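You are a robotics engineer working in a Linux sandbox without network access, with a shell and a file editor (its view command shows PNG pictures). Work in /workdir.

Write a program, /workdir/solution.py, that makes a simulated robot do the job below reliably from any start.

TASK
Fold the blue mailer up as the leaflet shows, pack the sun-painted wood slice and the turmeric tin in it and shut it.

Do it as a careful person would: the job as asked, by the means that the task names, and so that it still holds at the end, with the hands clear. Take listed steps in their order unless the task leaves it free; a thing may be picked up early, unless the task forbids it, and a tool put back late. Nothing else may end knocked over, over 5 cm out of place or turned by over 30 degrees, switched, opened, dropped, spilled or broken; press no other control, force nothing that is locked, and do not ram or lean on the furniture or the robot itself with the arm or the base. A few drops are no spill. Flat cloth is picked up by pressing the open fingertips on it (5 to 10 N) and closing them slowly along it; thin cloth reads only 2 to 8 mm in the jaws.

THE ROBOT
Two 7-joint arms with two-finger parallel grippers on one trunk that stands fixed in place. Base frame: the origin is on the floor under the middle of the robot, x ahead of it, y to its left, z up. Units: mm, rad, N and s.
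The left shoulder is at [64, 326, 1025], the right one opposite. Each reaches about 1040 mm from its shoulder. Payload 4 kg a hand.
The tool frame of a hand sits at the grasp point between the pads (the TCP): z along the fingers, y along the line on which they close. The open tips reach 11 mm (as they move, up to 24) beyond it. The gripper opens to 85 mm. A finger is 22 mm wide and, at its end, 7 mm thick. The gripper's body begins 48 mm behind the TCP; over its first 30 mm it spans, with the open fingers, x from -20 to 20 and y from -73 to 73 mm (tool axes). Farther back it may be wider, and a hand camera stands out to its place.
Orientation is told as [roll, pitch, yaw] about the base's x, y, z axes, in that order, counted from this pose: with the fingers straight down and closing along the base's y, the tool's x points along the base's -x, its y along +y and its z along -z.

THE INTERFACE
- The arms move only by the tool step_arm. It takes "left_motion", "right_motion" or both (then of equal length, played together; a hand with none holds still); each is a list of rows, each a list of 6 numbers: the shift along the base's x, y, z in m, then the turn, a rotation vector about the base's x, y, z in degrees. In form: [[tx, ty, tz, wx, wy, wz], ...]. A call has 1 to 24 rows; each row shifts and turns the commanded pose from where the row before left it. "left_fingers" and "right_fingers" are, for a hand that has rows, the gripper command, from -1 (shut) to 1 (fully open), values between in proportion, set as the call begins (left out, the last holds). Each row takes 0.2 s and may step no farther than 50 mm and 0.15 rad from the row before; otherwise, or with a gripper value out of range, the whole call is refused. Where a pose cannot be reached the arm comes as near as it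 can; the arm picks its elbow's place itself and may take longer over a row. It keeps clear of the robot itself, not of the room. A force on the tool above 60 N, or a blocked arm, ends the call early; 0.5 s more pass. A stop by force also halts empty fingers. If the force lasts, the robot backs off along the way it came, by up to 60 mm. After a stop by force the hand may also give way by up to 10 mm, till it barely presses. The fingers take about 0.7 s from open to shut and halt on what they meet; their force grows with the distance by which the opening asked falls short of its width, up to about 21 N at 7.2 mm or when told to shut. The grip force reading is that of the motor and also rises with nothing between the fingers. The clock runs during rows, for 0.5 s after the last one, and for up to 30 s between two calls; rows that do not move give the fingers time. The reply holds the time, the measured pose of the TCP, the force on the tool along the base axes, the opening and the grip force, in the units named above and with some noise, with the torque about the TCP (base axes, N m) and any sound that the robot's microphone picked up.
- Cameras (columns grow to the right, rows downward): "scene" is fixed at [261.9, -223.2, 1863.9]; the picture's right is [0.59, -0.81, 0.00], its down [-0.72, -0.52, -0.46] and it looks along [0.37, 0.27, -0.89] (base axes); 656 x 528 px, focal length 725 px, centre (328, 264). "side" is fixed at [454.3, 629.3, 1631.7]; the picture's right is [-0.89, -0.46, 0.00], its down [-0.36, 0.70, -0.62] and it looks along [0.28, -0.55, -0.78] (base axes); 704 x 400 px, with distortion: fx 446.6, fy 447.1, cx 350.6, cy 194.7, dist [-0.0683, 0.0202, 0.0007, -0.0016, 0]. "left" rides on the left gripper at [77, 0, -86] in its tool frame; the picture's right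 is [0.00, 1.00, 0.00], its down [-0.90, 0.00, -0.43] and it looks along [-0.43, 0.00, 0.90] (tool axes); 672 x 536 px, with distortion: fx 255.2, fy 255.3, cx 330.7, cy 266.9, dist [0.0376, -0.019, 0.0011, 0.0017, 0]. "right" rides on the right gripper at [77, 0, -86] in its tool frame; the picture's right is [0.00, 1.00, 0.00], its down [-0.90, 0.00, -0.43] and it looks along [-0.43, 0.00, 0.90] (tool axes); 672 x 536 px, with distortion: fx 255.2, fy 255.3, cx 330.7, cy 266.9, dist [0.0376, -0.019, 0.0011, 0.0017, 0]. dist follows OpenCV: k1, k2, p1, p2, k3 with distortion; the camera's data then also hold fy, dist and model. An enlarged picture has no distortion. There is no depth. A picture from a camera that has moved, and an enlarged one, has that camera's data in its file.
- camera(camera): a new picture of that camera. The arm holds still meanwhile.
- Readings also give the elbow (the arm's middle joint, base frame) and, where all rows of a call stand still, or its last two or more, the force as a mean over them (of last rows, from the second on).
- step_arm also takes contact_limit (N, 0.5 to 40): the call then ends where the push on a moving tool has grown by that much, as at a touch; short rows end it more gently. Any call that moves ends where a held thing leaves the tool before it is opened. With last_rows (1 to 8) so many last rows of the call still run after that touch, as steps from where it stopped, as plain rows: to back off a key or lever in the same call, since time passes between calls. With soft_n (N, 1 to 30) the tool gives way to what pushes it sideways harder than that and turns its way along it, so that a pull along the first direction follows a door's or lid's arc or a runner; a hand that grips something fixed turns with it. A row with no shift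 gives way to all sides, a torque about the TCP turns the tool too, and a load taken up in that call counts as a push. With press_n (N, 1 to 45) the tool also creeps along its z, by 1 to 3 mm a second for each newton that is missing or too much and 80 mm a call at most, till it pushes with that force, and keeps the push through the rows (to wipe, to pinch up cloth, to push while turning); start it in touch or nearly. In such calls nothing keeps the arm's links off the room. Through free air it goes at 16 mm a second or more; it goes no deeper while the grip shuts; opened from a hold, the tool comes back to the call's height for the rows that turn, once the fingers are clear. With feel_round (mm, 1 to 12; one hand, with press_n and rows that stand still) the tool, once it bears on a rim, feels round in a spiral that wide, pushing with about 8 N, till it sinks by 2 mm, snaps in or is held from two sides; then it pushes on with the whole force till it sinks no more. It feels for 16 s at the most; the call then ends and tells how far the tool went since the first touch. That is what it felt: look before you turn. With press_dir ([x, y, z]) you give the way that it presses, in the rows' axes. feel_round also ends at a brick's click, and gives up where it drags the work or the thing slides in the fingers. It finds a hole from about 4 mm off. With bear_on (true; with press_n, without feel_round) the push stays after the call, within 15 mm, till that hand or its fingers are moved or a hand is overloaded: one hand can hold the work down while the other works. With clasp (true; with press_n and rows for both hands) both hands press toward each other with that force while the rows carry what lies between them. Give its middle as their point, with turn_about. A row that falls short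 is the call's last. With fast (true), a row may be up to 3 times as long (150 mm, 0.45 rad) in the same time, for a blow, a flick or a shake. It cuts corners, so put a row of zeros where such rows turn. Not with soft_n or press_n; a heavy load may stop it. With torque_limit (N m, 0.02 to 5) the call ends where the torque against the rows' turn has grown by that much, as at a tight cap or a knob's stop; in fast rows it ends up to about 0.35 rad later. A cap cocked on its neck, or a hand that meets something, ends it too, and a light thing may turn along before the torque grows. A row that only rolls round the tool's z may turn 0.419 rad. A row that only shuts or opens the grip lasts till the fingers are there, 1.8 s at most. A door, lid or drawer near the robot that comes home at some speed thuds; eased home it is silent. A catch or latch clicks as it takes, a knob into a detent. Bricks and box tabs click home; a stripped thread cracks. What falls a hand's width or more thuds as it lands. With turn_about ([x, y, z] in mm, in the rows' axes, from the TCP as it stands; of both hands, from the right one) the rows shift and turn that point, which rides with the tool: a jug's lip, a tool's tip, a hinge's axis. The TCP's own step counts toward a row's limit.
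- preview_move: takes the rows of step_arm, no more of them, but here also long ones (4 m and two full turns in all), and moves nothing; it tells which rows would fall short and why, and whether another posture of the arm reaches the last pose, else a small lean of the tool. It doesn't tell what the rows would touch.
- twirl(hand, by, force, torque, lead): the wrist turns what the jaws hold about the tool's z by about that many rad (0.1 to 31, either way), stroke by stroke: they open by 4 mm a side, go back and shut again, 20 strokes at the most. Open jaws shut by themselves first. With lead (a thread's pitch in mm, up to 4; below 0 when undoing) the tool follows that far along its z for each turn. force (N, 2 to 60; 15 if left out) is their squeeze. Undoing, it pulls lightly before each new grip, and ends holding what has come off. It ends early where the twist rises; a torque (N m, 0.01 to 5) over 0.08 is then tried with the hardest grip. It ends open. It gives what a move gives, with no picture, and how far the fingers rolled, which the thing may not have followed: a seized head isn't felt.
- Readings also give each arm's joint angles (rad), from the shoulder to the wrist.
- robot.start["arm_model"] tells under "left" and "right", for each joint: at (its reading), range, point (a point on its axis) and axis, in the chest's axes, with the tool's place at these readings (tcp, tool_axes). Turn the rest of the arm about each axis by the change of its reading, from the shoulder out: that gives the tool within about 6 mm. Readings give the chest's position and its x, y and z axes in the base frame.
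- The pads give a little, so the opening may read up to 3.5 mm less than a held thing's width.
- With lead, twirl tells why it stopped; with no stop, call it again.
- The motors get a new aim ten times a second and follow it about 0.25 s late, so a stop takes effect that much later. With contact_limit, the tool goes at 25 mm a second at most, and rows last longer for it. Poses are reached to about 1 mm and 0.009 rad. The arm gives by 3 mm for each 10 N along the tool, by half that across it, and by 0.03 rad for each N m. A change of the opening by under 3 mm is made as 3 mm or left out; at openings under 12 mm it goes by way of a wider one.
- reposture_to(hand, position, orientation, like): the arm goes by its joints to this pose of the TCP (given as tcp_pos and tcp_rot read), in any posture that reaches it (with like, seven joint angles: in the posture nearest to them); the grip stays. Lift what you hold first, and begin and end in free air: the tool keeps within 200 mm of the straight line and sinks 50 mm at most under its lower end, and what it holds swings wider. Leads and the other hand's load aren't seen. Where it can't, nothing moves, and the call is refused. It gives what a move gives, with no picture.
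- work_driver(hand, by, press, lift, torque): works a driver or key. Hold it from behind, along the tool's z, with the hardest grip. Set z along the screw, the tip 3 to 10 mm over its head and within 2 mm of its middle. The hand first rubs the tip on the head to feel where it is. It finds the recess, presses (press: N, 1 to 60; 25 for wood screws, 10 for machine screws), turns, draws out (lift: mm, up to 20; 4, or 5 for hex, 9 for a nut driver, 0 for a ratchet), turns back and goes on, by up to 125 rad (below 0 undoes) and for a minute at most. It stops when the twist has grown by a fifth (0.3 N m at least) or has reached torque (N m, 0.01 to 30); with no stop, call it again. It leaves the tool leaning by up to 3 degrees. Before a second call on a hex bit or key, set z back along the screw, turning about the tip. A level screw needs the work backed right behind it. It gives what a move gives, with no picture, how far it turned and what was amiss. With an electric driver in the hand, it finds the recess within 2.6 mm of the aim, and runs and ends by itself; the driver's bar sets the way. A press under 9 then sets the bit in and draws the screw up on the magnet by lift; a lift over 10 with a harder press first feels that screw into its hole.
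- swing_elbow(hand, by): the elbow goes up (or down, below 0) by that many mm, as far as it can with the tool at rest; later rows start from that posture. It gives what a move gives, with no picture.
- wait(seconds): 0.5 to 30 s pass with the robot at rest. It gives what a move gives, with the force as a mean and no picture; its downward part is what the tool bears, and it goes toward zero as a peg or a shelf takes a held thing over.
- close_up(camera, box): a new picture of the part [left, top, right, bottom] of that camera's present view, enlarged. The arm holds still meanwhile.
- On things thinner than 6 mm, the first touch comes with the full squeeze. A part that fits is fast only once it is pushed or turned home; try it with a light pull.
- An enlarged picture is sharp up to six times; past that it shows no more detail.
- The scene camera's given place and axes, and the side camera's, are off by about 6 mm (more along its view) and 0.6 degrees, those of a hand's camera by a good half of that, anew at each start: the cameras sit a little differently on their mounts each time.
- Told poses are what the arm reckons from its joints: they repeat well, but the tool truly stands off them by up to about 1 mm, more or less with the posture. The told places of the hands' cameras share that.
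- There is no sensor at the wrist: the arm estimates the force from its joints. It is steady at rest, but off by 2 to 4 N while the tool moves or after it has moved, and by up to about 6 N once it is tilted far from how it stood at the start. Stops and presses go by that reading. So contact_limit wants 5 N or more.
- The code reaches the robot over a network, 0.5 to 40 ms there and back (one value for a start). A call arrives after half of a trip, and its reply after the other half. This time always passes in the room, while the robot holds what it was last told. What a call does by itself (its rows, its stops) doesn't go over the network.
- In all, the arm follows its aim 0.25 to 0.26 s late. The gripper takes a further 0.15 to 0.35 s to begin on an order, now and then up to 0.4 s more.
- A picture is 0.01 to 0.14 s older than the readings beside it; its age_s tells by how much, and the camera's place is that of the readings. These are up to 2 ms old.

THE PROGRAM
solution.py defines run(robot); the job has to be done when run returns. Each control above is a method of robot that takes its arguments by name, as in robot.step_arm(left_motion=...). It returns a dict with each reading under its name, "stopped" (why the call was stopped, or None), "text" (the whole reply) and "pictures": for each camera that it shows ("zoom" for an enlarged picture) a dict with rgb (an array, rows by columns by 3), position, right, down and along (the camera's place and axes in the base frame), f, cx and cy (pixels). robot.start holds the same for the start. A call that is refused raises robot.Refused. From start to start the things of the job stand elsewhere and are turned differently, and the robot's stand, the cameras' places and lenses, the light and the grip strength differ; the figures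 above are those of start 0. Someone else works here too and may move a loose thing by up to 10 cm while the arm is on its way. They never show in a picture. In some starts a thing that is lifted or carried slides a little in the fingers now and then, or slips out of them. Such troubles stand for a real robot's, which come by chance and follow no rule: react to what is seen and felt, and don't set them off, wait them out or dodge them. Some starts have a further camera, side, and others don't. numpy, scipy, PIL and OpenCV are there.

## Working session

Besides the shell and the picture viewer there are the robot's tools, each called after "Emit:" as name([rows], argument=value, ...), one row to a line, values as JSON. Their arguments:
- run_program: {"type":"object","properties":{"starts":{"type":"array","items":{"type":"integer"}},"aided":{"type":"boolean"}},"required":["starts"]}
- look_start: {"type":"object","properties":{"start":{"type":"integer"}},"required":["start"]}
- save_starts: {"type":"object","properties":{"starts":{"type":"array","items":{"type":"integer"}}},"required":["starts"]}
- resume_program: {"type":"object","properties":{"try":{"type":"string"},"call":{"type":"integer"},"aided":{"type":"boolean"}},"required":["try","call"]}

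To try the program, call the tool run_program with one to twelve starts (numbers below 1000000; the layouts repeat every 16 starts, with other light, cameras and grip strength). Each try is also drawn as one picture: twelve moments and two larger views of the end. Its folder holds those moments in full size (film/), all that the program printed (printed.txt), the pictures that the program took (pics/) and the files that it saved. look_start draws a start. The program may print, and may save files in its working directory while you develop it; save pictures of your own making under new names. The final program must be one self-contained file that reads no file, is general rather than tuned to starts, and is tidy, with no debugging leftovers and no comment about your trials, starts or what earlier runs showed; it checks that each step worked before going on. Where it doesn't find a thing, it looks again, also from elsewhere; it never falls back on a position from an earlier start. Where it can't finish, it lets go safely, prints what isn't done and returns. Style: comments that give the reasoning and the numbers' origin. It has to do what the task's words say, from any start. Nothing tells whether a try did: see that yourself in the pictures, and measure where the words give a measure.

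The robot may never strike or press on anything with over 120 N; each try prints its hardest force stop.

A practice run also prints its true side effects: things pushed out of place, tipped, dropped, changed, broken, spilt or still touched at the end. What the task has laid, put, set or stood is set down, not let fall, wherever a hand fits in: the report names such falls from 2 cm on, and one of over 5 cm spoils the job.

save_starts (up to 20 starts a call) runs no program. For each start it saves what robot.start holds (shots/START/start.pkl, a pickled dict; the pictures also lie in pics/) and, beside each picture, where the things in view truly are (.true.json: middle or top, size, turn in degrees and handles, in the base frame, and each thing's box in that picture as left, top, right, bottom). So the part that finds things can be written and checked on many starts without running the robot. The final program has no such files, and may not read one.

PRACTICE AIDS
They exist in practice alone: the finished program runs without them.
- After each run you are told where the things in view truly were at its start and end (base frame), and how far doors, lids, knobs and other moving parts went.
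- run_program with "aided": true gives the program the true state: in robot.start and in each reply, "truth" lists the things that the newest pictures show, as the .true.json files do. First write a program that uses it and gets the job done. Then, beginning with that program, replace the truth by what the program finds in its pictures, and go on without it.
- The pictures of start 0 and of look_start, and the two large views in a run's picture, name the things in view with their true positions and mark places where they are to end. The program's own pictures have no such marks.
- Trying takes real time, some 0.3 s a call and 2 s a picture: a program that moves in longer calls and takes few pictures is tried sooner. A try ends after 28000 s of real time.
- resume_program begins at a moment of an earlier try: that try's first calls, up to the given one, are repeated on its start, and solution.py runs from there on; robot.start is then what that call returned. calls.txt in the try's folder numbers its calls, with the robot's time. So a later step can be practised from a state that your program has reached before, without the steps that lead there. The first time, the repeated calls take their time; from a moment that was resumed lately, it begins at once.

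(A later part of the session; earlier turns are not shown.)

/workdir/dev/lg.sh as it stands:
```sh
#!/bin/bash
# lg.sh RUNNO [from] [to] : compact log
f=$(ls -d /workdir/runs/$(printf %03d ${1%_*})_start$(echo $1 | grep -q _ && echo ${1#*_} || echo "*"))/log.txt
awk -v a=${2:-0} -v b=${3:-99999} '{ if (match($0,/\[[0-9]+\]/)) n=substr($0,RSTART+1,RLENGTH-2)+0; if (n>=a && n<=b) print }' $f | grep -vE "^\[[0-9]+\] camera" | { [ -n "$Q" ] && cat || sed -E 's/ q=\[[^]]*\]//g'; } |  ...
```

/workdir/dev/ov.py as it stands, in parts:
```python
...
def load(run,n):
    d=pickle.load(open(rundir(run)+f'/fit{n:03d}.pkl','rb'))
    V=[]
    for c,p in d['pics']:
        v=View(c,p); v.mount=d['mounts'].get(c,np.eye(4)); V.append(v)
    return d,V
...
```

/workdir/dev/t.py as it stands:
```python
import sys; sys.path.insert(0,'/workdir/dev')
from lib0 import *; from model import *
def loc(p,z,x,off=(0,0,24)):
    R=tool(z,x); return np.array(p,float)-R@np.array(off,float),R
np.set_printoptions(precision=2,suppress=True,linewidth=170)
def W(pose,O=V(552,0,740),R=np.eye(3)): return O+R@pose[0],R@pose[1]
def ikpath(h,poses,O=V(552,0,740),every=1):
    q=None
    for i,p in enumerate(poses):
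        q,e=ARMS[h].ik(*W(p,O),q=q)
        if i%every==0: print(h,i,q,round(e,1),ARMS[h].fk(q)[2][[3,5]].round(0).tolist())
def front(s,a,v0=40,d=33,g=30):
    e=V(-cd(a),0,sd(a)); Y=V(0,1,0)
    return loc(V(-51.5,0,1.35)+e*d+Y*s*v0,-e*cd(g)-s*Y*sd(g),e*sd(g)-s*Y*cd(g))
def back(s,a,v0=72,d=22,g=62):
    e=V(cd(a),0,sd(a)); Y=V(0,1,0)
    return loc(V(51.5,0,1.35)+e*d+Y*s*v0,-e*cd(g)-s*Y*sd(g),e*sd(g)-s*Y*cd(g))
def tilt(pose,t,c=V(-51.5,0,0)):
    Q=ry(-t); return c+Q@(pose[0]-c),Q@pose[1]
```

```bash
cd /workdir && cat src/b_vision.py
```

```text
# ---------------------------------------------------------------- seeing

class View:
    """A picture without distortion, sorted into blue card, warm wood and the rest."""

    def __init__(self, camera, picture):
        self.camera = camera
        self.focal = vec(picture["f"], picture.get("fy", picture["f"]))
        self.centre = vec(picture["cx"], picture["cy"]) - 0.5   # to pixel indices
        self.told = np.eye(4)
        self.told[:3] = np.array([picture[key] for key in ("right", "down", "along", "position")], float).T
        self.mount = np.eye(4)
        rgb = np.asarray(picture["rgb"], np.float32)
        if picture.get("dist") is not None:
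            lens = np.array([[self.focal[0], 0, self.centre[0]], [0, self.focal[1], self.centre[1]], [0, 0, 1]])
            rgb = cv2.undistort(rgb, lens, np.array(picture["dist"], float))
        self.rgb = cv2.GaussianBlur(rgb, (0, 0), 0.6)
        red, blue = self.rgb[..., 0], self.rgb[..., 2]
        self.contrast = blue - red
        # log(blue / red) is about 0.7 on the card, 0 on the grey robot and -0.45 on the wood.
        tint = np.log((blue + 4) / (red + 4))
        self.kind = (tint > 0.35).astype(np.float32) - ((tint < -0.1) & (red > 35))

    @property
    def pose(self):
        return self.told @ self.mount

    def pixels(self, points):
        local = (points - self.pose[:3, 3]) @ self.pose[:3, :3]
        return local[..., :2] / np.maximum(local[..., 2:], 10) * self.focal + self.centre

    def read(self, image, pixels):
        """The image's values at a two-dimensional array of pixels; 0 outside it."""
        return cv2.remap(image, pixels.astype(np.float32), None, cv2.INTER_LINEAR)

    def from_above(self, image, plane, us, vs):
        """The image as it lies in a pose's u-v plane, rows along u."""
        u, v = np.meshgrid(us, vs, indexing="ij")
        return self.read(image, self.pixels(carry(plane, np.dstack([u, v, 0 * u]))))

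    def faces(self, poses):
        """Height, over each panel's middle plane, of the face that the camera sees."""
        return np.sign(np.sum(poses[:, :3, 2] * (self.pose[:3, 3] - poses[:, :3, 3]), axis=1)) * CARD / 2

    def cover(self, poses):
        """The pixels that the panels would fill."""
        cover = np.zeros(self.kind.shape, np.uint8)
        for pose, height, (_, _, _, outline) in zip(poses, self.faces(poses), PANELS.values()):
            corners = self.pixels(carry(pose, [(u, v, height) for u, v in outline]))
            cv2.fillPoly(cover, [np.round(np.clip(corners, -5e3, 5e3) * 8).astype(np.int32)], 1, shift=3)
        return cover


def search_mailer(views, pose, folds, reach, turn):
    """Try shifts and turns on the table for the pose that puts most card on blue and least on wood."""
    points = on_panels(panel_poses(np.eye(4), folds), FACES[:, 0], FACES[:, 1:])
    # Blue counts less than wood, or the pose would shrink from parts that an arm hides.
    merits = [np.minimum(view.kind, 0.3) for view in views]
    for reach, step, turn, turn_step in ((reach, 14, turn, 10), (15, 3, 10, 2)):
        span = np.arange(-(reach // step), reach // step + 1) * step
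        shifts = np.array([(x, y, 0) for x in span for y in span], float)
        best = []
        for yaw in np.arange(-turn, turn + 1, turn_step):
            turned = about(pose[:3, 3], (0, 0, yaw)) @ pose
            tried = carry(turned, points)[None] + shifts[:, None]
            score = sum(view.read(merit, view.pixels(tried)).mean(1) for view, merit in zip(views, merits))
            # Of poses that fit alike, the one nearest to the expected wins.
            score = score - 1e-4 * (np.linalg.norm(shifts, axis=1) + abs(yaw))
            best.append((score.max(), frame(shifts[score.argmax()]) @ turned))
        pose = max(best, key=lambda found: found[0])[1]
    return pose


def search_fold(views, pose, folds, name):
    """Try a crease's whole range for the angle that covers most blue and least wood."""
    def score(angle):
        poses = panel_poses(pose, {**folds, name: angle})
        # Where the outline cannot tell, 10 pixels a degree keep the expected angle.
        return sum(np.sum(view.kind * view.cover(poses)) for view in views) - 10 * abs(angle - folds[name])

    return max([folds[name], *range(-10, 101, 10)], key=score)


def match_outline(view, poses, reach):
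    """Pair the model's outline with the nearest blue-to-wood edge within reach pixels.

    Gives the paired samples, the height of the face that shows, the edges' pixels and normals,
    and how many samples are not hidden by the robot."""
    panel = RIMS[:, 0].astype(int)
    height = view.faces(poses)[panel]
    ray = on_panels(poses, panel, RIMS[:, 1:3]) - view.pose[:3, 3]
    facing = abs(np.sum(ray * poses[panel, :3, 2], axis=1)) / np.linalg.norm(ray, axis=1)
    spot, outside, onward = (view.pixels(on_panels(poses, panel, RIMS[:, 1:3] + step, height))
                             for step in (0, RIMS[:, 3:], RIMS[:, [4, 3]] * (1, -1)))
    normal = (onward - spot)[:, ::-1] * (1, -1)
    normal /= np.linalg.norm(normal, axis=1, keepdims=True) + 1e-9
    normal *= np.sign(np.sum((outside - spot) * normal, axis=1))[:, None]
    cover = view.cover(poses)
    beyond = spot[:, None] + normal[:, None] * vec(2.5, 5)[:, None]
    in_picture = np.all((spot > 6) & (spot < vec(*cover.shape[::-1]) - 7), axis=1)
    # A panel that is seen nearly edge on shows its brown cut edge rather than a blue face.
    index = np.flatnonzero(in_picture & (facing > 0.25) & ~view.read(cover, beyond).any(1))
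    if not len(index):
        return index, height[index], spot[index], normal[index], 0
    spot, normal = spot[index], normal[index]
    offsets = np.arange(-reach - 3, reach + 3.1, 0.5)
    line = spot[:, None] + normal[:, None] * offsets[:, None]
    kind, contrast = view.read(view.kind, line), view.read(view.contrast, line)
    fall = contrast[:, :-4] - contrast[:, 4:]
    before, here, after = fall[:, 3:-5], fall[:, 4:-4], fall[:, 5:-3]
    edge = (here >= before) & (here > after) & (here > 12) & (kind[:, :-12] > 0.5) & (kind[:, 12:] < -0.5)
    place = offsets[6:-6] + 0.25 * (before - after) / np.minimum(before - 2 * here + after, -1e-6)
    nearest = np.where(edge, abs(place), np.inf).argmin(1)
    rows = np.arange(len(index))
    found = edge[rows, nearest]
    edges = spot + normal * place[rows, nearest][:, None]
    middle = len(offsets) // 2
    shown = (abs(kind[:, middle - 6]) > 0.5) & (abs(kind[:, middle + 6]) > 0.5)
    return index[found], height[index[found]], edges[found], normal[found], int((shown | found).sum())


def fit_mailer(views, pose, folds, pose_slack, fold_slack, mounts=None):
    """Refine the pose, some creases' angles and, if given, the cameras' mounts by their outline.

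    A slack says how far a value may be expected to be off; pose_slack has three shifts and three
    turns, 0 where fixed.  Gives the pose, the angles and the share of the outline that fits."""
    cameras = list(mounts or ())
    # The task gives the hand cameras' mounts as off by about 3.5 mm and 0.35 degrees.
    slack = np.r_[pose_slack, list(fold_slack.values()), np.tile([4, 4, 4, 0.5, 0.5, 0.5], len(cameras))]
    free = np.flatnonzero(slack)

    def unpack(scaled):
        values = np.zeros(len(slack))
        values[free] = scaled * slack[free]
        changes = dict(zip(fold_slack, values[6:]))
        for camera, mount in zip(cameras, values[6 + len(changes):].reshape(-1, 6)):
            mounts[camera] = frame(mount[:3], mount[3:])
        for view in views if cameras else ():
            view.mount = mounts[view.camera]
        return pose @ frame(values[:3], values[3:6]), {n: a + changes.get(n, 0) for n, a in folds.items()}

    def misses(scaled, matches):
        poses = panel_poses(*unpack(scaled))
        return np.concatenate([
            np.sum((view.pixels(on_panels(poses, RIMS[i, 0], RIMS[i, 1:3], height)) - edges) * normal, axis=1)
            for view, (i, height, edges, normal, _) in zip(views, matches)])

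    scaled = np.zeros(len(free))
    for reach in (16, 16, 12, 8, 6, 4, 3, 3):
        poses = panel_poses(*unpack(scaled))
        matches = [match_outline(view, poses, reach) for view in views]
        miss = misses(scaled, matches)
        slopes = np.array([misses(scaled + step, matches) - miss for step in np.eye(len(free)) * 0.01]).T / 0.01
        # Neighbouring samples err together, so each counts as if it were 2 pixels uncertain.
        weighted = slopes.T / (1 + (miss * 4 / reach) ** 2) / 2 ** 2
        scaled = scaled - np.linalg.solve(weighted @ slopes + np.eye(len(free)), weighted @ miss + scaled)
    good = np.sum(abs(misses(scaled, matches)) < 1.5)
    return (*unpack(scaled), good / max(100, sum(match[-1] for match in matches)))


def find_thing(view, name, plane, reach):
    """Middle of a thing's top within reach of a plane's origin, or None."""
    span = np.arange(-reach - 30, reach + 31.0)
    red, green, blue = np.log(view.from_above(view.rgb, plane, span, span) + 4).transpose(2, 0, 1)
    u, v = np.mgrid[-28:29, -28:29]
    radius, bearing = np.hypot(u, v), np.arctan2(v, u)

    def mean(image, where, weight=1.0):
        return cv2.filter2D(image, -1, (where * weight / where.sum()).astype(np.float32))

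    if name == TIN:
        # A green rim, 20 to 26 mm from the middle, all round a brighter white label.
        greenness = green - np.maximum(red, blue)
        rim, label = (radius > 21) & (radius < 25.5), radius < 18
        sectors = [mean(greenness, rim & (np.cos(bearing - k * np.pi / 3) > 0.86)) for k in range(6)]
        score = mean(greenness, rim) - mean(greenness, label)
        sure = (np.min(sectors, axis=0) > 0.05) & (mean(red, label) > mean(red, rim) + 0.25) & (score > 0.1)
    else:
        # Eight red rays, 14 to 22 mm out, round a yellow middle.  Their wave's share of the ring's
        # variation would be 0.71 for a pure sine; edges and wood grain stay under 0.3.
        redness, rays = red - green, (radius > 15) & (radius < 21)
        score = np.hypot(mean(redness, rays, np.cos(8 * bearing)), mean(redness, rays, np.sin(8 * bearing)))
        spread = np.sqrt(np.maximum(mean(redness ** 2, rays) - mean(redness, rays) ** 2, 1e-4))
        yellower = mean(green - blue, radius < 6) - mean(green - blue, rays)
        sure = (score > 0.42 * spread) & (score > 0.012) & (yellower > 0.1) & (mean(red - blue, rays) > 0)
    score = (score * sure)[30:-30, 30:-30]
    row, column = np.unravel_index(score.argmax(), score.shape)
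    return carry(plane, (row - reach, column - reach, 0)) if score.max() > 0 else None


def find_table_edge(views, height, y):
    """x of the table's front edge near y, where the dull floor gives way to the warm wood."""
    xs, ys = np.arange(340.0, 620.0), np.arange(y - 90.0, y + 90.0, 2)
    rises = []
    for view in views:
        red = view.from_above(view.rgb[..., 0], frame((0, 0, height)), xs, ys)
        # The brightest fifth passes over card and fingers, medians over 15 mm over the planks' joints.
        profile = np.log(np.percentile(red, 80, axis=1) + 4)
        level = np.median(np.lib.stride_tricks.sliding_window_view(profile, 15), axis=1)
        sharp = profile[17:-13] - profile[13:-17]
        rises.append(np.minimum(level[15:-1] - level[:-16], sharp) * (np.median(red[:-30], axis=1) > 0))
    rise = np.median(rises, axis=0)
    return xs[15 + rise.argmax()] if rise.max() > 0.1 else None
```

```bash
cd /workdir && Q=1 W=260 dev/lg.sh 38_9 61 113
```

```text
[61] FIT q=1.00 [565.5 -0.3 740.5] -0.3 err=[0.5 -0.3] -0.3 front=88 lfe=-15 rfe=-16
==== [61] folding the back wall real=223
[62] pinch:956 r d=[-0.5 -0. 0.2] F=[2 0 1] w=40.5 q=[1.9 -0. 0.5 1.7] | box=565,0,0 
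[63] pinch:957 r d=[-0. 0.3 0.1] F=[2 0 1] w=40.5 q=[1.9 -0. 0.4 1.7] | box=565,0,0 
[64] pinch:958 r d=[-0.4 -0.5 -0.5] F=[1 1 2] w=40.5 q=[1.8 -0. 0.3 1.7] | box=565,0,0 
[65] pinch:959 r d=[-0.4 -0.5 -0.5] F=[1 1 2] w=2.7 q=[1.8 -0. 0.3 1.7] | box=565,0,0 rfe=-12 
[66] fold_back:989 r d=[-0.8 -1.1 -0.3] F=[1 1 3] w=2.7 q=[2.3 0.3 -0.4 2.] | box=564,0,0,tilt1 front=54 
[67] fold_back:992 r d=[-0.8 -0. -0.1] F=[2 0 1] w=2.7 q=[1.9 0.6 0.2 2.3] | box=588,-2,18,tilt12 front=47 
[68] FIT q=0.96 [588. -2.1 773.3] 18.4 err=[0. -0.1] 0.4 front=47 lfe=-16 rfe=-12
[69] pinch:956 l d=[-16.7 3.7 17.2] F=[1 0 -3] w=40.5 q=[0. -0.4 2. 0.7] | box=588,-1,18,tilt12 left hand out of reach, approached as far as the arm can: row 11 (row 11: joint 4, 6 at its end (1 is at the shoulder); short by 12.0 mm and 0.122 rad)
[70] withdraw:691 r d=[0.2 0.2 21.9] F=[3 1 1] w=2.7 q=[1.9 0.6 0.2 2.3] | box=588,0,18,tilt10 front=44 lfe=-4 rfe=-8 STOP stopped in row 7 (right hand): the force on the tool changed by as much as was asked
[71] withdraw:696 l d=[-0.1 0. 0.] F=[0 0 -2] w=48.5 q=[0. -0.4 2. 0.7] | box=588,-1,18,tilt10 
[72] withdraw:696 r d=[-0.5 -0.3 0.8] F=[3 1 2] w=19.2 q=[1.9 0.6 0.2 2.3] | box=586,-3,17 front=48 lfe=-6 
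[73] withdraw:702 l d=[-21.5 -97. -102.7] F=[-1 0 -3] w=48.5 q=[0. -0.4 2. 0.7] | box=586,-3,17 left hand out of reach, approached as far as the arm can: row 1 (row 1: joint 4, 6 at its end (1 is at the shoulder); short by 10.0 mm and 0.0 rad)
[74] withdraw:702 r d=[-0.2 -0.1 -0.2] F=[2 0 2] w=18.9 q=[2. 0.5 0.6 2.2] | box=564,-33,20 front=68 rfe=-11 
[75] straighten:663 l d=[0.4 -0. -0.2] F=[1 0 -2] w=48.5 q=[0.8 -0.4 2. 0.8] | box=564,-33,20 lfe=-11 
[76] straighten:664 l d=[0.7 -1. -0.5] F=[1 0 -2] w=48.5 q=[1.3 -0. 1.4 1.7] | box=564,-33,20 
[77] straighten:663 r d=[-1.1 -0.9 1.1] F=[2 2 1] w=18.9 q=[1.5 0.3 1.2 2.3] | box=564,-33,20 
[78] straighten:664 r d=[-0.5 0.4 0.3] F=[1 -1 1] w=18.9 q=[1.3 -0. 1.4 1.7] | box=564,-33,20 
[79] stand_by:675 l d=[-0.5 1.4 0.4] F=[0 0 0] w=85.2 q=[1.5 -0.1 1. 1.6] r d=[0. -0. -0.6] F=[1 0 2] w=84.8 q=[1.5 -0.1 1. 1.6] | box=564,-33,20 
[81] FIT q=0.99 [564.7 -33.1 740.5] 20.2 err=[0.7 -0.1] 0.2 front=68 back=-0 lfe=-12 rfe=-11
[82] pinch:956 r d=[1. -0.7 0.7] F=[2 -1 2] w=40.5 q=[1.7 -0. 0.8 2.3] | box=564,-33,20 
[83] pinch:957 r d=[0.6 -0.6 -0.1] F=[2 1 2] w=40.5 q=[1.7 -0. 0.7 2.3] | box=564,-33,20 
[84] pinch:958 r d=[0.7 0. -0.7] F=[2 -1 1] w=40.5 q=[1.7 -0. 0.6 2.3] | box=564,-33,20 
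[85] pinch:959 r d=[0.7 -0.1 -0.3] F=[2 0 1] w=2.7 q=[1.7 -0. 0.6 2.3] | box=565,-33,20 
[86] fold_back:989 r d=[1.3 0.1 0.1] F=[1 1 3] w=2.7 q=[1.9 0.1 0.4 2.4] | box=565,-33,20,tilt1 front=54 
[87] fold_back:992 r d=[0.5 0.1 -0.1] F=[2 1 2] w=2.7 q=[1.9 0.3 0.2 2.6] | box=585,0,20,tilt14 front=49 
[88] FIT q=0.97 [585.1 0.1 777.3] 20.1 err=[0.1 0.1] 0.1 front=49 lfe=-12 rfe=-11
[89] pinch:956 l d=[-0.4 -0.1 0.1] F=[0 -1 -3] w=39.6 q=[0.3 -0.6 1.9 0.6] | box=585,0,20,tilt14 
[90] pinch:957 l d=[0.2 0.1 0.5] F=[0 -1 -2] w=39.6 q=[0.5 -0.6 1.7 0.7] | box=585,0,20,tilt14 
[91] pinch:958 l d=[-0.1 -0.4 0.5] F=[1 -1 -2] w=39.6 q=[0.7 -0.6 1.6 0.8] | box=585,0,20,tilt14 
[92] pinch:959 l d=[0.6 0.2 0.6] F=[1 -2 -2] w=2.7 q=[0.7 -0.6 1.6 0.8] | box=585,0,20,tilt14 
[93] fold_back:1003 r d=[0.7 0.2 -0.1] F=[1 0 2] w=50.0 q=[1.9 0.3 0.2 2.6] | box=585,0,20,tilt14 front=68 
[94] fold_back:1004 r d=[1.8 -0.7 0.5] F=[1 1 0] w=50.0 q=[1.3 -0. 1.2 2.1] | box=585,0,20,tilt14 
[95] fold_back:1006 l d=[0.4 0. 0.2] F=[0 0 -3] w=2.7 q=[1. -0.5 1.3 1.] | box=579,-3,20,tilt30 
[96] fold_back:1007 l d=[0. 0.4 0.8] F=[1 -2 1] w=3.2 q=[1.2 -0.4 1. 1.3] | box=585,0,20,tilt1 front=74 back=49 
[97] fold_back:1009 l d=[0.7 0.8 2.6] F=[0 1 4] w=3.2 q=[2.2 0.2 -0.9 2.2] | box=587,0,20,tilt1 back=136 
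[98] fold_back:1011 r d=[2. -0.4 -0.7] F=[1 0 3] w=0.0 q=[1.1 -0.2 1.1 0.1] | box=587,0,20,tilt1 rbe=-2 
[99] fold_back:1012 r d=[3.2 -0.2 1.7] F=[4 1 6] w=0.0 q=[1.1 -0.2 1. 0.1] | box=586,0,20 lid=2 
[100] fold_back:1013 l d=[-0.5 -0. 2.] F=[-2 0 -1] w=12.8 q=[2.2 0.2 -0.9 2.2] | box=584,-1,20 lbe=-2 
[101] fold_back:1014 l d=[-0.3 -0.1 -0.2] F=[-1 0 -2] w=12.8 q=[2.4 0.3 -1. 2.3] | box=584,-1,20 
[102] fold_back:1016 l d=[0.8 -0.2 0.8] F=[-2 1 -1] w=12.8 q=[2. -0.2 0.3 1.4] | box=584,-1,20 rbe=-3 
[103] fold_back:1017 l d=[-0.1 0.5 0.3] F=[-1 1 -1] w=68.3 q=[2. -0.2 0.2 1.4] | box=583,-1,20 
[104] fold_back:1018 l d=[3.1 -0.7 7.1] F=[1 -2 13] w=69.5 q=[2. -0.1 0.2 1.4] | box=583,-1,20 
[105] fold_back:1019 r d=[5.2 0.5 8.6] F=[4 2 12] w=0.0 q=[1.2 -0.2 1. 0.1] | box=583,-1,20 back=144 lid=10 lbe=-13 rbe=-13 
[106] fold_back:1020 r d=[7.5 0.1 12.6] F=[6 1 19] w=0.0 q=[1.2 -0.2 1. 0.1] | box=583,-1,20 back=148 lbe=-25 rbe=-25 
[107] fold_back:1020 r d=[8.4 -0.9 14.2] F=[6 -1 22] w=0.0 q=[1.2 -0.2 0.9 0.1] | box=583,-1,20 front=66 back=150 lbe=-32 rbe=-32 
[108] fold_back:1022 r d=[2.1 -0.1 0.8] F=[2 1 1] w=0.0 q=[0.4 -0.2 1.6 0.3] | box=583,-2,20 lbe=-13 rbe=-11 
[109] fold_back:1024 l d=[7.2 -20.8 -39.8] F=[-1 1 -2] w=68.3 q=[2. -0.2 0.3 1.3] | box=583,-1,20 STOP stopped in row 3 (left hand): the held thing left the tool
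[110] fold_back:1024 l d=[-0.4 0.2 0.6] F=[0 -1 -3] w=68.3 q=[2. -0.2 0.4 1.4] | box=583,-1,20 
[111] stand_by:675 l d=[0.4 0.2 -0.4] F=[0 -1 -1] w=85.2 q=[1.5 -0.1 1. 1.6] r d=[1.6 -0.1 0.3] F=[1 1 1] w=85.2 q=[1.5 -0. 1. 1.6] | box=583,-1,20 
[113] FIT q=0.93 [582.8 -0.9 740.5] 19.8 err=[-0.2 0.1] -0.2 front=71 back=87 lfe=-11 lbe=-9(-13) rfe=-11 rbe=-11
==== [113] folding the left front ear real=460
```

```bash
cd /workdir && ls runs/038_start9 runs/038_start9/film; cat dev/hook.py; for s in 6 7 8 9 10 11; do echo == $s; grep -c . runs/038_start$s/log.txt; grep -iE "click|thud|heard" runs/038_start$s/log.txt | cut -c1-60; cat runs/038_start$s/printed.txt | tail -3; done
```

```text
runs/038_start9:
calls.txt
film
film.png
fit014.pkl
fit028.pkl
fit037.pkl
fit061.pkl
fit068.pkl
fit081.pkl
fit088.pkl
fit113.pkl
fit120.pkl
fit132.pkl
fit144.pkl
fit149.pkl
fit156.pkl
fit168.pkl
fit180.pkl
fit204.pkl
fit209.pkl
fit216.pkl
fit239.pkl
fit244.pkl
fit260.pkl
fit262.pkl
fit278.pkl
fit285.pkl
fit297.pkl
fit309.pkl
fit314.pkl
fit321.pkl
fit333.pkl
fit335.pkl
fit341.pkl
fit353.pkl
log.txt
pics
printed.txt
solution.py
state000.pkl
state014.pkl
state025.pkl
state061.pkl
state113.pkl
state132.pkl
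state144.pkl
state168.pkl
state180.pkl
state204.pkl
state239.pkl
state260.pkl
state278.pkl
state297.pkl
state309.pkl
state335.pkl

runs/038_start9/film:
00_0s.png
01_35s.png
02_66s.png
03_94s.png
04_117s.png
05_148s.png
06_199s.png
07_246s.png
08_306s.png
09_380s.png
10_501s.png
11_613s.png


# ================= DEV HOOKS =================
import pickle, sys, time, traceback, zlib
np.set_printoptions(precision=1,suppress=True,linewidth=200)
TN={'front':'front wall','back':'back wall','lid':'lid','tuck':'tuck flap'}
for _s in('left','right'):
    TN.update({_s+' front ear':_s+' front ear',_s+' back ear':_s+' back ear',_s+' outer':_s+' outer wall',_s+' top':_s+' wall top',_s+' inner':_s+' inner wall',_s+' wing':_s+' lid wing'})
SH=lambda n:''.join(w[0] for w in n.split()) if ' ' in n else n
class Spy:
    def __init__(s,r,n0=0):
        s.r=r; s.start=r.start; s.Refused=r.Refused; s.n=n0; s.truth=r.start.get('truth'); s.log=open('log.txt','w'); s.pics=[]; s.clock=0
    def __getattr__(s,k):
        def f(**a):
            out=getattr(s.r,k)(**a); s.n+=1
            s.truth=out.get('truth') or s.truth
            if k in('camera','close_up'): s.pics.append((a['camera'],out['pictures'][a['camera'] if k=='camera' else 'zoom'])); s.log.write(f'[{s.n}] {k} {a["camera"]}\n'); return out
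            s.clock=out['clock']
            fr=[x for x in traceback.extract_stack() if x.name not in('f','move','go','go_both','fingers','take','reposture','bear_down','insist')][-1]
            l=f'[{s.n}] {out["clock"]:.0f}s {fr.name}:{fr.lineno}'
            for sd in SIDES:
                h=NAME[sd]
                if h+'_motion' in a or a.get('hand')==h:
                    d=np.array(out[h+'_tcp_pos'])-s.job.arms.aim[sd][:3,3]
                    l+=f' {h[0]} d={d} F={np.round(out[h+"_contact_force"]).astype(int)} w={out[h+"_grip_width"]} q={np.array(out[h+"_joint angles"])[[3,4,5,6]]}'
            l+=' '+s.ts()+' '+' '.join(x[:230] for x in out['text'].split('\n') if 'reach' in x or 'heard' in x or 'clear' in x)+(' STOP '+out['stopped'][:260] if out['stopped'] else '')
            s.log.write(l+'\n'); s.log.flush()
            return out
        return f
    def T(s): return {t['name'].replace('blue mailer ',''):t for t in s.truth or []}
    def ts(s):
        T=s.T(); m=T.get('blue mailer'); o=''
        if m: o=f"| box={m['centre'][0]:.0f},{m['centre'][1]:.0f},{m['yaw']+90:.0f}"+(f",tilt{m['tilt']}" if m.get('tilt') else '')
        last=getattr(s,'_last',{}) if '_last' in s.__dict__ else {}
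        for n,t in TN.items():
            if t in T and abs(T[t]['now']-last.get(n,0))>1.5: o+=f" {SH(n)}={T[t]['now']:.0f}"; last[n]=T[t]['now']
        for n in('sun-painted wood slice','turmeric tin'):
            if n in T and np.linalg.norm(np.array(T[n]['centre'])-last.get(n,0))>2: o+=f" {n[-5:]}={np.array(T[n]['centre']).astype(int)}"; last[n]=np.array(T[n]['centre'])
        s._last=last
        return o
def _yaw(T): return np.degrees(np.arctan2(T[1,0],T[0,0]))
_fit=fit_mailer
def fit_mailer(views,pose,folds,ps,fs,mounts=None):
    out=_fit(views,pose,folds,ps,fs,mounts); r=SPY; T=r.T(); m=T.get('blue mailer'); P,F,q=out
    l=f'[{r.n}] FIT q={q:.2f} {P[:3,3]} {_yaw(P):.1f}'+(f" err={P[:2,3]-m['centre'][:2]} {_yaw(P)-m['yaw']-90:.1f}" if m else '')+' '+' '.join(f"{SH(n)}={F[n]:.0f}"+(f"({T[TN[n]]['now']:.0f})" if TN[n] in T and abs(T[TN[n]]['now']-F[n])>3 else '') for n in fs)
    r.log.write(l+'\n')
    if VERBOSE: print(l)
    pickle.dump(dict(pics=r.pics[-len(views):],mounts=r.job.mounts,prior=(r.job.box,r.job.folds),start=(pose,folds),slack=(ps,fs),out=out,truth=r.truth),open(f'fit{r.n:03d}.pkl','wb'))
    return out
_ft=find_thing
def find_thing(view,name,plane,reach):
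    out=_ft(view,name,plane,reach); r=SPY; t=r.T().get('turmeric tin' if name==TIN else 'sun-painted wood slice')
    r.log.write(f'[{r.n}] THING {name} {view.camera} r={reach} {out} true={t and t["centre"]}\n')
    return out
_run=run
_attempt=Job.attempt
def run(robot):
    global SPY
    n0=RESUME[1] if RESUME else 0
    SPY=spy=Spy(robot,n0); t0=time.time()
    init=Job.__init__; steps=Job.steps; first=[0]
    def _init(job,r):
        init(job,r); spy.job=job
        if RESUME:
            st=pickle.load(open(f'/workdir/runs/{RESUME[0]}/state{n0:03d}.pkl','rb'))
            job.__dict__.update(st['job']); job.arms.aim=st['aim']; job.arms.held=st['held']; job.arms.reading=st['reading']; first[0]=st['title']
            if PRE: exec(PRE,globals(),{'job':job})
    def _steps(job):
        S=steps(job); names=[s[0] for s in S]
        if RESUME: S=S[names.index(first[0]):]
        if STOP_AT: S=S[:[s[0] for s in S].index(STOP_AT)]
        return S
    def attempt(job,title,*a):
        rd={k:v for k,v in job.arms.reading.items() if k not in('pictures','truth')}
        pickle.dump(dict(title=title,job={k:v for k,v in job.__dict__.items() if k not in('robot','arms')},aim=job.arms.aim,held=job.arms.held,reading=rd),open(f'state{spy.n:03d}.pkl','wb'))
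        spy.log.write(f'==== [{spy.n}] {title} real={time.time()-t0:.0f}\n')
        if VERBOSE: print(f'== [{spy.n}] {title}')
        return _attempt(job,title,*a)
    Job.__init__=_init; Job.steps=_steps; Job.attempt=attempt
    _run(spy); spy.log.write(f'END real={time.time()-t0:.0f}\n'); spy.log.close()
== 6
432
[179] 290s roll_side:1125 r d=[0.8 1.1 6.2] F=[-2  0 10] w=0
[208] 338s roll_side:1118 l d=[1.  0.4 2.6] F=[0 3 8] w=9.1 
The mailer is folded, packed and shut.
== 7
416
[183] 298s roll_side:1118 r d=[ 0.8 -0.5  2.1] F=[-1 -2  4] 
[215] 350s roll_side:1118 l d=[-0.2  1.4  3.1] F=[-1  0  8] 
The mailer is folded, packed and shut.
== 8
424
[188] 320s roll_side:1125 r d=[0.1 0.6 6. ] F=[-1  1 13] w=0
[219] 374s roll_side:1118 l d=[1.6 1.2 5.7] F=[-2  2 12] w=9
The mailer is folded, packed and shut.
== 9
442
[195] 341s roll_side:1118 r d=[-0.5 -1.5  0.6] F=[0 0 4] w=9
[230] 404s roll_side:1118 l d=[1.8 0.9 3.4] F=[-2  2  8] w=9
While folding the back wall: a pose is out of reach.
The left hand draws back no further: a pose is out of reach.
The mailer is folded, packed and shut.
== 10
411
[175] 284s roll_side:1118 r d=[ 0.6 -0.9  0.9] F=[ 0 -2  3] 
[209] 341s roll_side:1118 l d=[0.7 0.7 6.3] F=[-1  4 12] w=9
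The mailer is folded, packed and shut.
== 11
422
[188] 308s roll_side:1118 r d=[ 0.7 -0.8  2. ] F=[ 0 -2  7] 
[221] 361s roll_side:1118 l d=[1.4 0.8 4.5] F=[2 4 8] w=9.6 
The mailer is folded, packed and shut.
```

View /workdir/runs/038_start8/film.png

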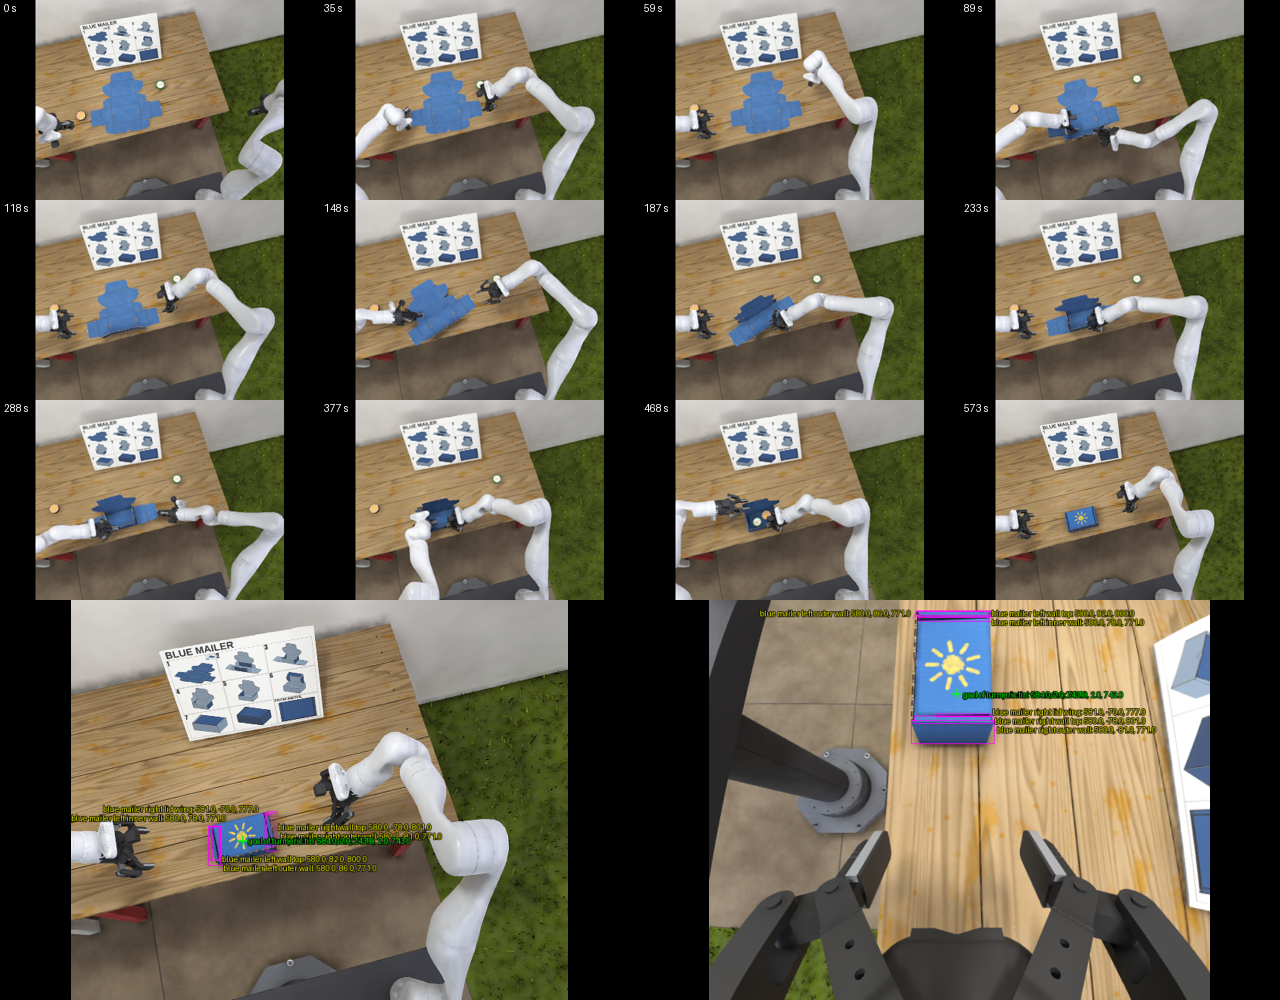

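```bash
cd /workdir && cat dev/cl.py | head -60; python3 - <<'E'
import pickle,glob
import numpy as np
for d in sorted(glob.glob('runs/03[78]_start*')):
    f=sorted(glob.glob(d+'/state*.pkl'))
    if len(f)>1:
        st=pickle.load(open(f[1],'rb'))
        S=st['job']['station']; print(d,S[:3,3].round(1),np.degrees(np.arctan2(S[1,0],S[0,0])).round(1))
E
grep -h "pinch:956 l" runs/038_*/log.txt | cut -c1-120 | head -30
```

```text
exec(open('/workdir/dev/t.py').read())
import types
G=types.ModuleType('G'); exec(open('/workdir/src/a_head.py').read()+open('/workdir/src/c_arms.py').read(),G.__dict__)
def PR(T): return T[:3,3],T[:3,:3]
BOX=dict.fromkeys('front back fearL bearL outerL topL innerL fearR bearR outerR topR innerR'.split(),90)
def ik(h,poses,O=V(582,0,740)):
    q=None
    for p in poses:
        q,e=ARMS[h].ik(*W(PR(p),O),q=q); print(h,q,round(e,1))
runs/037_start1 [582.    0.  740.7] 0.0
runs/037_start2 [ 5.800e+02 -5.000e-01  7.401e+02] -0.3
runs/037_start3 [ 5.825e+02 -2.000e-01  7.404e+02] -0.1
runs/037_start4 [ 5.815e+02 -7.000e-01  7.404e+02] -0.4
runs/037_start5 [5.815e+02 2.000e-01 7.404e+02] 0.1
runs/038_start10 [582.    0.  740.3] 0.0
runs/038_start11 [581.    0.  740.8] 0.0
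runs/038_start6 [582.    0.  740.8] 0.0
runs/038_start7 [5.815e+02 2.000e-01 7.409e+02] 0.1
runs/038_start8 [5.815e+02 2.000e-01 7.409e+02] 0.1
runs/038_start9 [581.    0.  740.5] 0.0
[69] 106s pinch:956 l d=[-0.4  0.6  0.2] F=[-1  2  0] w=40.0 q=[ 0.4 -0.4  1.8  0.7] | box=586,0,20,tilt15 
[130] 210s pinch:956 l d=[-0.1 -0.3  0.7] F=[-1  1  0] w=30.0 q=[2.  0.1 0.4 1.4] | box=582,0,0 
[265] 430s pinch:956 l d=[-0.4 -0.2 -0.5] F=[-3  1  1] w=34.0 q=[ 1.3 -1.2  1.5 -0.9] | box=583,0,0 
[294] 480s pinch:956 l d=[-0.3 -0.6  0.1] F=[0 0 0] w=30.0 q=[ 1.8 -0.1  0.6  1.2] | box=583,0,0 
[79] 121s pinch:956 l d=[-1.   0.2 -0. ] F=[ 2  2 -2] w=40.0 q=[ 0.4 -0.5  1.8  0.7] | box=584,0,20,tilt16 
[140] 224s pinch:956 l d=[ 0.1  0.3 -0.2] F=[ 1  2 -4] w=29.5 q=[2.  0.1 0.4 1.4] | box=580,1,0 
[277] 451s pinch:956 l d=[-1.6 -0.7 -1. ] F=[ 1  1 -2] w=34.0 q=[ 1.3 -1.2  1.5 -0.9] | box=580,1,0 
[306] 503s pinch:956 l d=[ 0.5  0.6 -0.2] F=[-1  2 -1] w=30.4 q=[ 1.8 -0.1  0.6  1.2] | box=580,0,0 
[69] 108s pinch:956 l d=[-0.   0.8  0.2] F=[ 0  2 -1] w=40.3 q=[ 0.4 -0.4  1.8  0.7] | box=586,1,20,tilt16 
[130] 209s pinch:956 l d=[0.1 0.3 0.6] F=[ 0  1 -2] w=29.6 q=[2.  0.1 0.4 1.4] | box=582,0,0 
[264] 427s pinch:956 l d=[-1.6 -0.8 -1.1] F=[ 0  2 -2] w=33.6 q=[ 1.3 -1.2  1.5 -0.9] | box=583,0,0 
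[299] 484s pinch:956 l d=[ 0.9  0.7 -0.3] F=[ 0  1 -2] w=30.1 q=[ 1.8 -0.2  0.6  1.3] | box=582,0,0 
[79] 123s pinch:956 l d=[-0.3  0.1  0.6] F=[2 0 1] w=40.0 q=[ 0.4 -0.4  1.8  0.7] | box=584,1,20,tilt15 
[140] 227s pinch:956 l d=[-0.4 -0.6  0.2] F=[0 0 1] w=29.6 q=[2.  0.1 0.4 1.4] | box=580,0,0 
[271] 438s pinch:956 l d=[-0.  -0.3  0.9] F=[0 0 1] w=33.9 q=[ 1.3 -1.1  1.4 -0.9] | box=581,0,0 
[300] 487s pinch:956 l d=[-0.1  0.4  0.2] F=[0 0 0] w=29.6 q=[ 1.8 -0.1  0.6  1.2] | box=581,0,0 
[79] 132s pinch:956 l d=[-0.6 -0.3 -0.4] F=[ 2 -2  1] w=40.3 q=[ 0.4 -0.4  1.8  0.7] | box=586,1,21,tilt15 
[139] 239s pinch:956 l d=[-0.3  0.4 -0.2] F=[ 1 -1  2] w=29.7 q=[2.  0.1 0.4 1.4] | box=581,1,0 
[275] 465s pinch:956 l d=[ 0.9 -0.6 -0.7] F=[ 1 -2  2] w=34.4 q=[ 1.3 -1.2  1.5 -0.9] | box=581,1,0 
[304] 517s pinch:956 l d=[-0.3 -0.  -0.8] F=[ 1 -1  1] w=30.5 q=[ 1.8 -0.1  0.6  1.1] | box=581,1,0 
[69] 120s pinch:956 l d=[-16.7   3.7  17.2] F=[ 1  0 -3] w=40.5 q=[ 0.  -0.4  2.   0.7] | box=588,-1,18,tilt12 left hand
[89] 157s pinch:956 l d=[-0.4 -0.1  0.1] F=[ 0 -1 -3] w=39.6 q=[ 0.3 -0.6  1.9  0.6] | box=585,0,20,tilt14 
[150] 262s pinch:956 l d=[-0.1  0.5 -0.7] F=[ 1  0 -1] w=29.9 q=[ 2.  -0.1  0.4  1.7] | box=581,0,0 
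[288] 504s pinch:956 l d=[-1.  -0.4  0.1] F=[-1  0 -2] w=34.3 q=[ 1.3 -0.9  1.3 -1. ] | box=580,0,0 
[315] 552s pinch:956 l d=[ 0.4 -0.1  0.1] F=[ 0  0 -1] w=29.9 q=[ 1.8 -0.   0.6  1.1] | box=580,0,0 
```

```bash
cd /workdir; ls pics | head -50
```

```text
all_scene.png
blank.png
leaf.png
m.png
m2.png
```

```bash
cd /workdir && for s in 6 7 8 9 10 11; do echo == $s; n=$(grep "shutting the lid" runs/038_start$s/log.txt | sed -E 's/.*\[([0-9]+)\].*/\1/'); W=170 dev/lg.sh 38_$s $((n+1)) 999 | grep -E "shut|FIT" | sed -E 's/ d=\[[^]]*\]//'; done | head -90
```

```text
== 6
[322] FIT q=0.78 [582.4 0.7 740.8] -0.4 err=[0.4 -0.3] -0.4 tuck=57 lw=93(90) rw=94(91)
[322] FIT q=0.78 [582.4 0.7 740.8] -0.4 err=[0.4 -0.3] -0.4 tuck=57 lw=93(90) rw=94(91)
[325] shut:1169 r F=[1 -1 2] w=40.0 | box=582,1,0 
[326] shut:1170 r F=[-1 1 4] w=40.3 | box=582,1,0 lid=50 tuck=110 
[327] shut:1170 r F=[4 -2 2] w=40.3 | box=582,1,-1 lid=66 tuck=105 
[328] shut:1171 l F=[0 3 1] w=68.5 | box=581,1,-1 
[329] shut:1175 r F=[0 0 1] w=40.0 | box=581,1,-1 lid=91 tuck=88 
[330] shut:1176 r F=[1 1 0] w=40.0 | box=581,1,-1 
[331] shut:1177 r F=[1 0 -1] w=40.0 | box=581,1,-1 
[334] FIT q=0.93 [580.6 1.3 740.8] -0.4 err=[-0.4 0.3] 0.6 lid=86 tuck=90 lw=93(90) rw=94(91)
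[334] FIT q=0.93 [580.6 1.3 740.8] -0.4 err=[-0.4 0.3] 0.6 lid=86 tuck=90 lw=93(90) rw=94(91)
== 7
[323] FIT q=0.82 [581.4 0.2 740.9] 0.3 err=[-0.6 -0.8] 0.3 tuck=57 lw=95(90) rw=93
[323] FIT q=0.82 [581.4 0.2 740.9] 0.3 err=[-0.6 -0.8] 0.3 tuck=57 lw=95(90) rw=93
[326] shut:1169 r F=[0 0 1] w=40.0 | box=582,1,0 
[327] shut:1170 r F=[-4 0 4] w=41.6 | box=582,1,0 lid=51 tuck=106 
[328] shut:1170 r F=[2 0 2] w=40.8 | box=581,0,0 front=89 lid=65 
[329] shut:1171 l F=[1 0 1] w=68.5 | box=579,1,0 slice=[600 -28 751] c tin=[570 32 751] 
[330] shut:1175 r F=[-1 -1 2] w=40.0 | box=578,2,0 lid=92 tuck=88 
[331] shut:1176 r F=[-2 0 0] w=40.0 | box=578,2,0 
[332] shut:1177 r F=[-2 0 -1] w=40.0 | box=578,2,0 
[335] FIT q=0.93 [578.3 1.8 740.9] 0.3 err=[0.3 -0.2] 0.3 lid=85 tuck=90 lw=95(90) rw=93
== 8
[327] FIT q=0.82 [580.4 0.5 740.9] 0.4 err=[-0.6 -0.5] 0.4 tuck=57 lw=94(90) rw=93
[327] FIT q=0.80 [580.4 0.5 740.9] 0.4 err=[-0.6 -0.5] 0.4 tuck=57 lw=94(90) rw=93
[330] shut:1169 r F=[0 3 0] w=40.3 | box=581,1,0 
[331] shut:1170 r F=[-3 2 4] w=40.0 | box=581,1,0 lid=51 tuck=107 
[332] shut:1170 r F=[4 1 1] w=39.5 | box=581,1,0 lid=66 tuck=104 
[333] shut:1171 l F=[1 -2 1] w=68.0 | box=580,1,0 
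[334] shut:1175 r F=[0 2 2] w=39.2 | box=580,2,0 lid=91 tuck=88 c tin=[572 33 751] 
[335] shut:1176 r F=[0 2 -2] w=39.2 | box=580,2,0 
[336] shut:1177 r F=[0 3 0] w=39.2 | box=580,2,0 
[339] FIT q=0.90 [579. 1.8 740.9] -0.0 err=[-1. -0.2] -0.0 lid=85 tuck=90 lw=94(90) rw=93
== 9
[341] FIT q=0.80 [580.5 -0.5 740.5] -0.1 err=[-0.5 0.5] -0.1 tuck=57 lw=94 rw=92
[341] FIT q=0.81 [580.5 -0.5 740.5] -0.1 err=[-0.5 0.5] -0.1 tuck=57 lw=94 rw=92
[344] shut:1169 r F=[1 0 3] w=40.0 | box=581,-1,0 
[345] shut:1170 r F=[-1 -1 6] w=40.8 | box=581,-1,0 lid=50 tuck=108 
[346] shut:1170 r F=[5 0 5] w=40.8 | box=580,-1,0 front=89 lid=64 tuck=105 
[347] shut:1171 l F=[-2 -2 -2] w=68.0 | box=580,0,0 slice=[598 -30 751] c tin=[572 30 751] 
[348] shut:1175 r F=[1 0 4] w=40.0 | box=578,0,0 lid=92 tuck=88 
[349] shut:1176 r F=[1 0 2] w=40.0 | box=578,0,0 
[350] shut:1177 r F=[2 1 0] w=40.0 | box=578,0,0 
[353] FIT q=0.94 [577.7 -0.4 740.5] -0.3 err=[-0.3 -0.4] -0.3 lid=86 tuck=90 lw=94 rw=92
== 10
[317] FIT q=0.79 [582.4 -0.1 740.3] -0.1 err=[0.4 -0.1] -0.1 tuck=57 lw=94(90) rw=94(91)
[317] FIT q=0.79 [582.4 -0.1 740.3] -0.1 err=[0.4 -0.1] -0.1 tuck=57 lw=94(90) rw=94(91)
[320] shut:1169 r F=[-1 -2 -3] w=40.5 | box=582,0,0 
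[321] shut:1170 r F=[-4 0 3] w=41.2 | box=582,0,0 lid=51 tuck=108 
[322] shut:1170 r F=[1 -1 1] w=38.8 | box=582,0,0 lid=67 tuck=104 
[323] shut:1171 l F=[-2 0 0] w=68.0 | box=581,1,0 
[324] shut:1175 r F=[-1 2 0] w=41.2 | box=581,1,0 lid=92 tuck=88 
[325] shut:1176 r F=[0 -1 -1] w=41.2 | box=581,1,0 
[326] shut:1177 r F=[-1 0 -2] w=41.2 | box=581,1,0 
[329] FIT q=0.91 [580.7 0.2 740.3] -0.2 err=[-0.3 -0.8] -0.2 lid=85 tuck=90 lw=94(90) rw=94(91)
== 11
[329] FIT q=0.67 [581.4 -1. 740.8] -0.2 err=[0.4 -1.] -0.2 tuck=58 lw=96(90) rw=93
[329] FIT q=0.67 [581.4 -1. 740.8] -0.2 err=[0.4 -1.] -0.2 tuck=58 lw=96(90) rw=93
[332] shut:1169 r F=[1 -1 2] w=40.4 | box=581,0,0 
[333] shut:1170 r F=[-4 0 4] w=40.0 | box=581,0,0 lid=48 tuck=112 
[334] shut:1170 r F=[3 1 4] w=40.0 | box=581,0,-1 lid=64 tuck=105 
[335] shut:1171 l F=[4 -2 -4] w=68.4 | box=579,1,0 
[336] shut:1175 r F=[0 -1 1] w=39.1 | box=579,0,0 lid=91 tuck=88 
[337] shut:1176 r F=[1 0 -1] w=39.1 | box=579,0,0 
[338] shut:1177 r F=[1 -1 1] w=39.1 | box=579,0,0 
[341] FIT q=0.88 [578.7 -0.6 740.8] -0.4 err=[-0.3 -0.6] -0.4 lid=85 tuck=90 lw=96(90) rw=93
```

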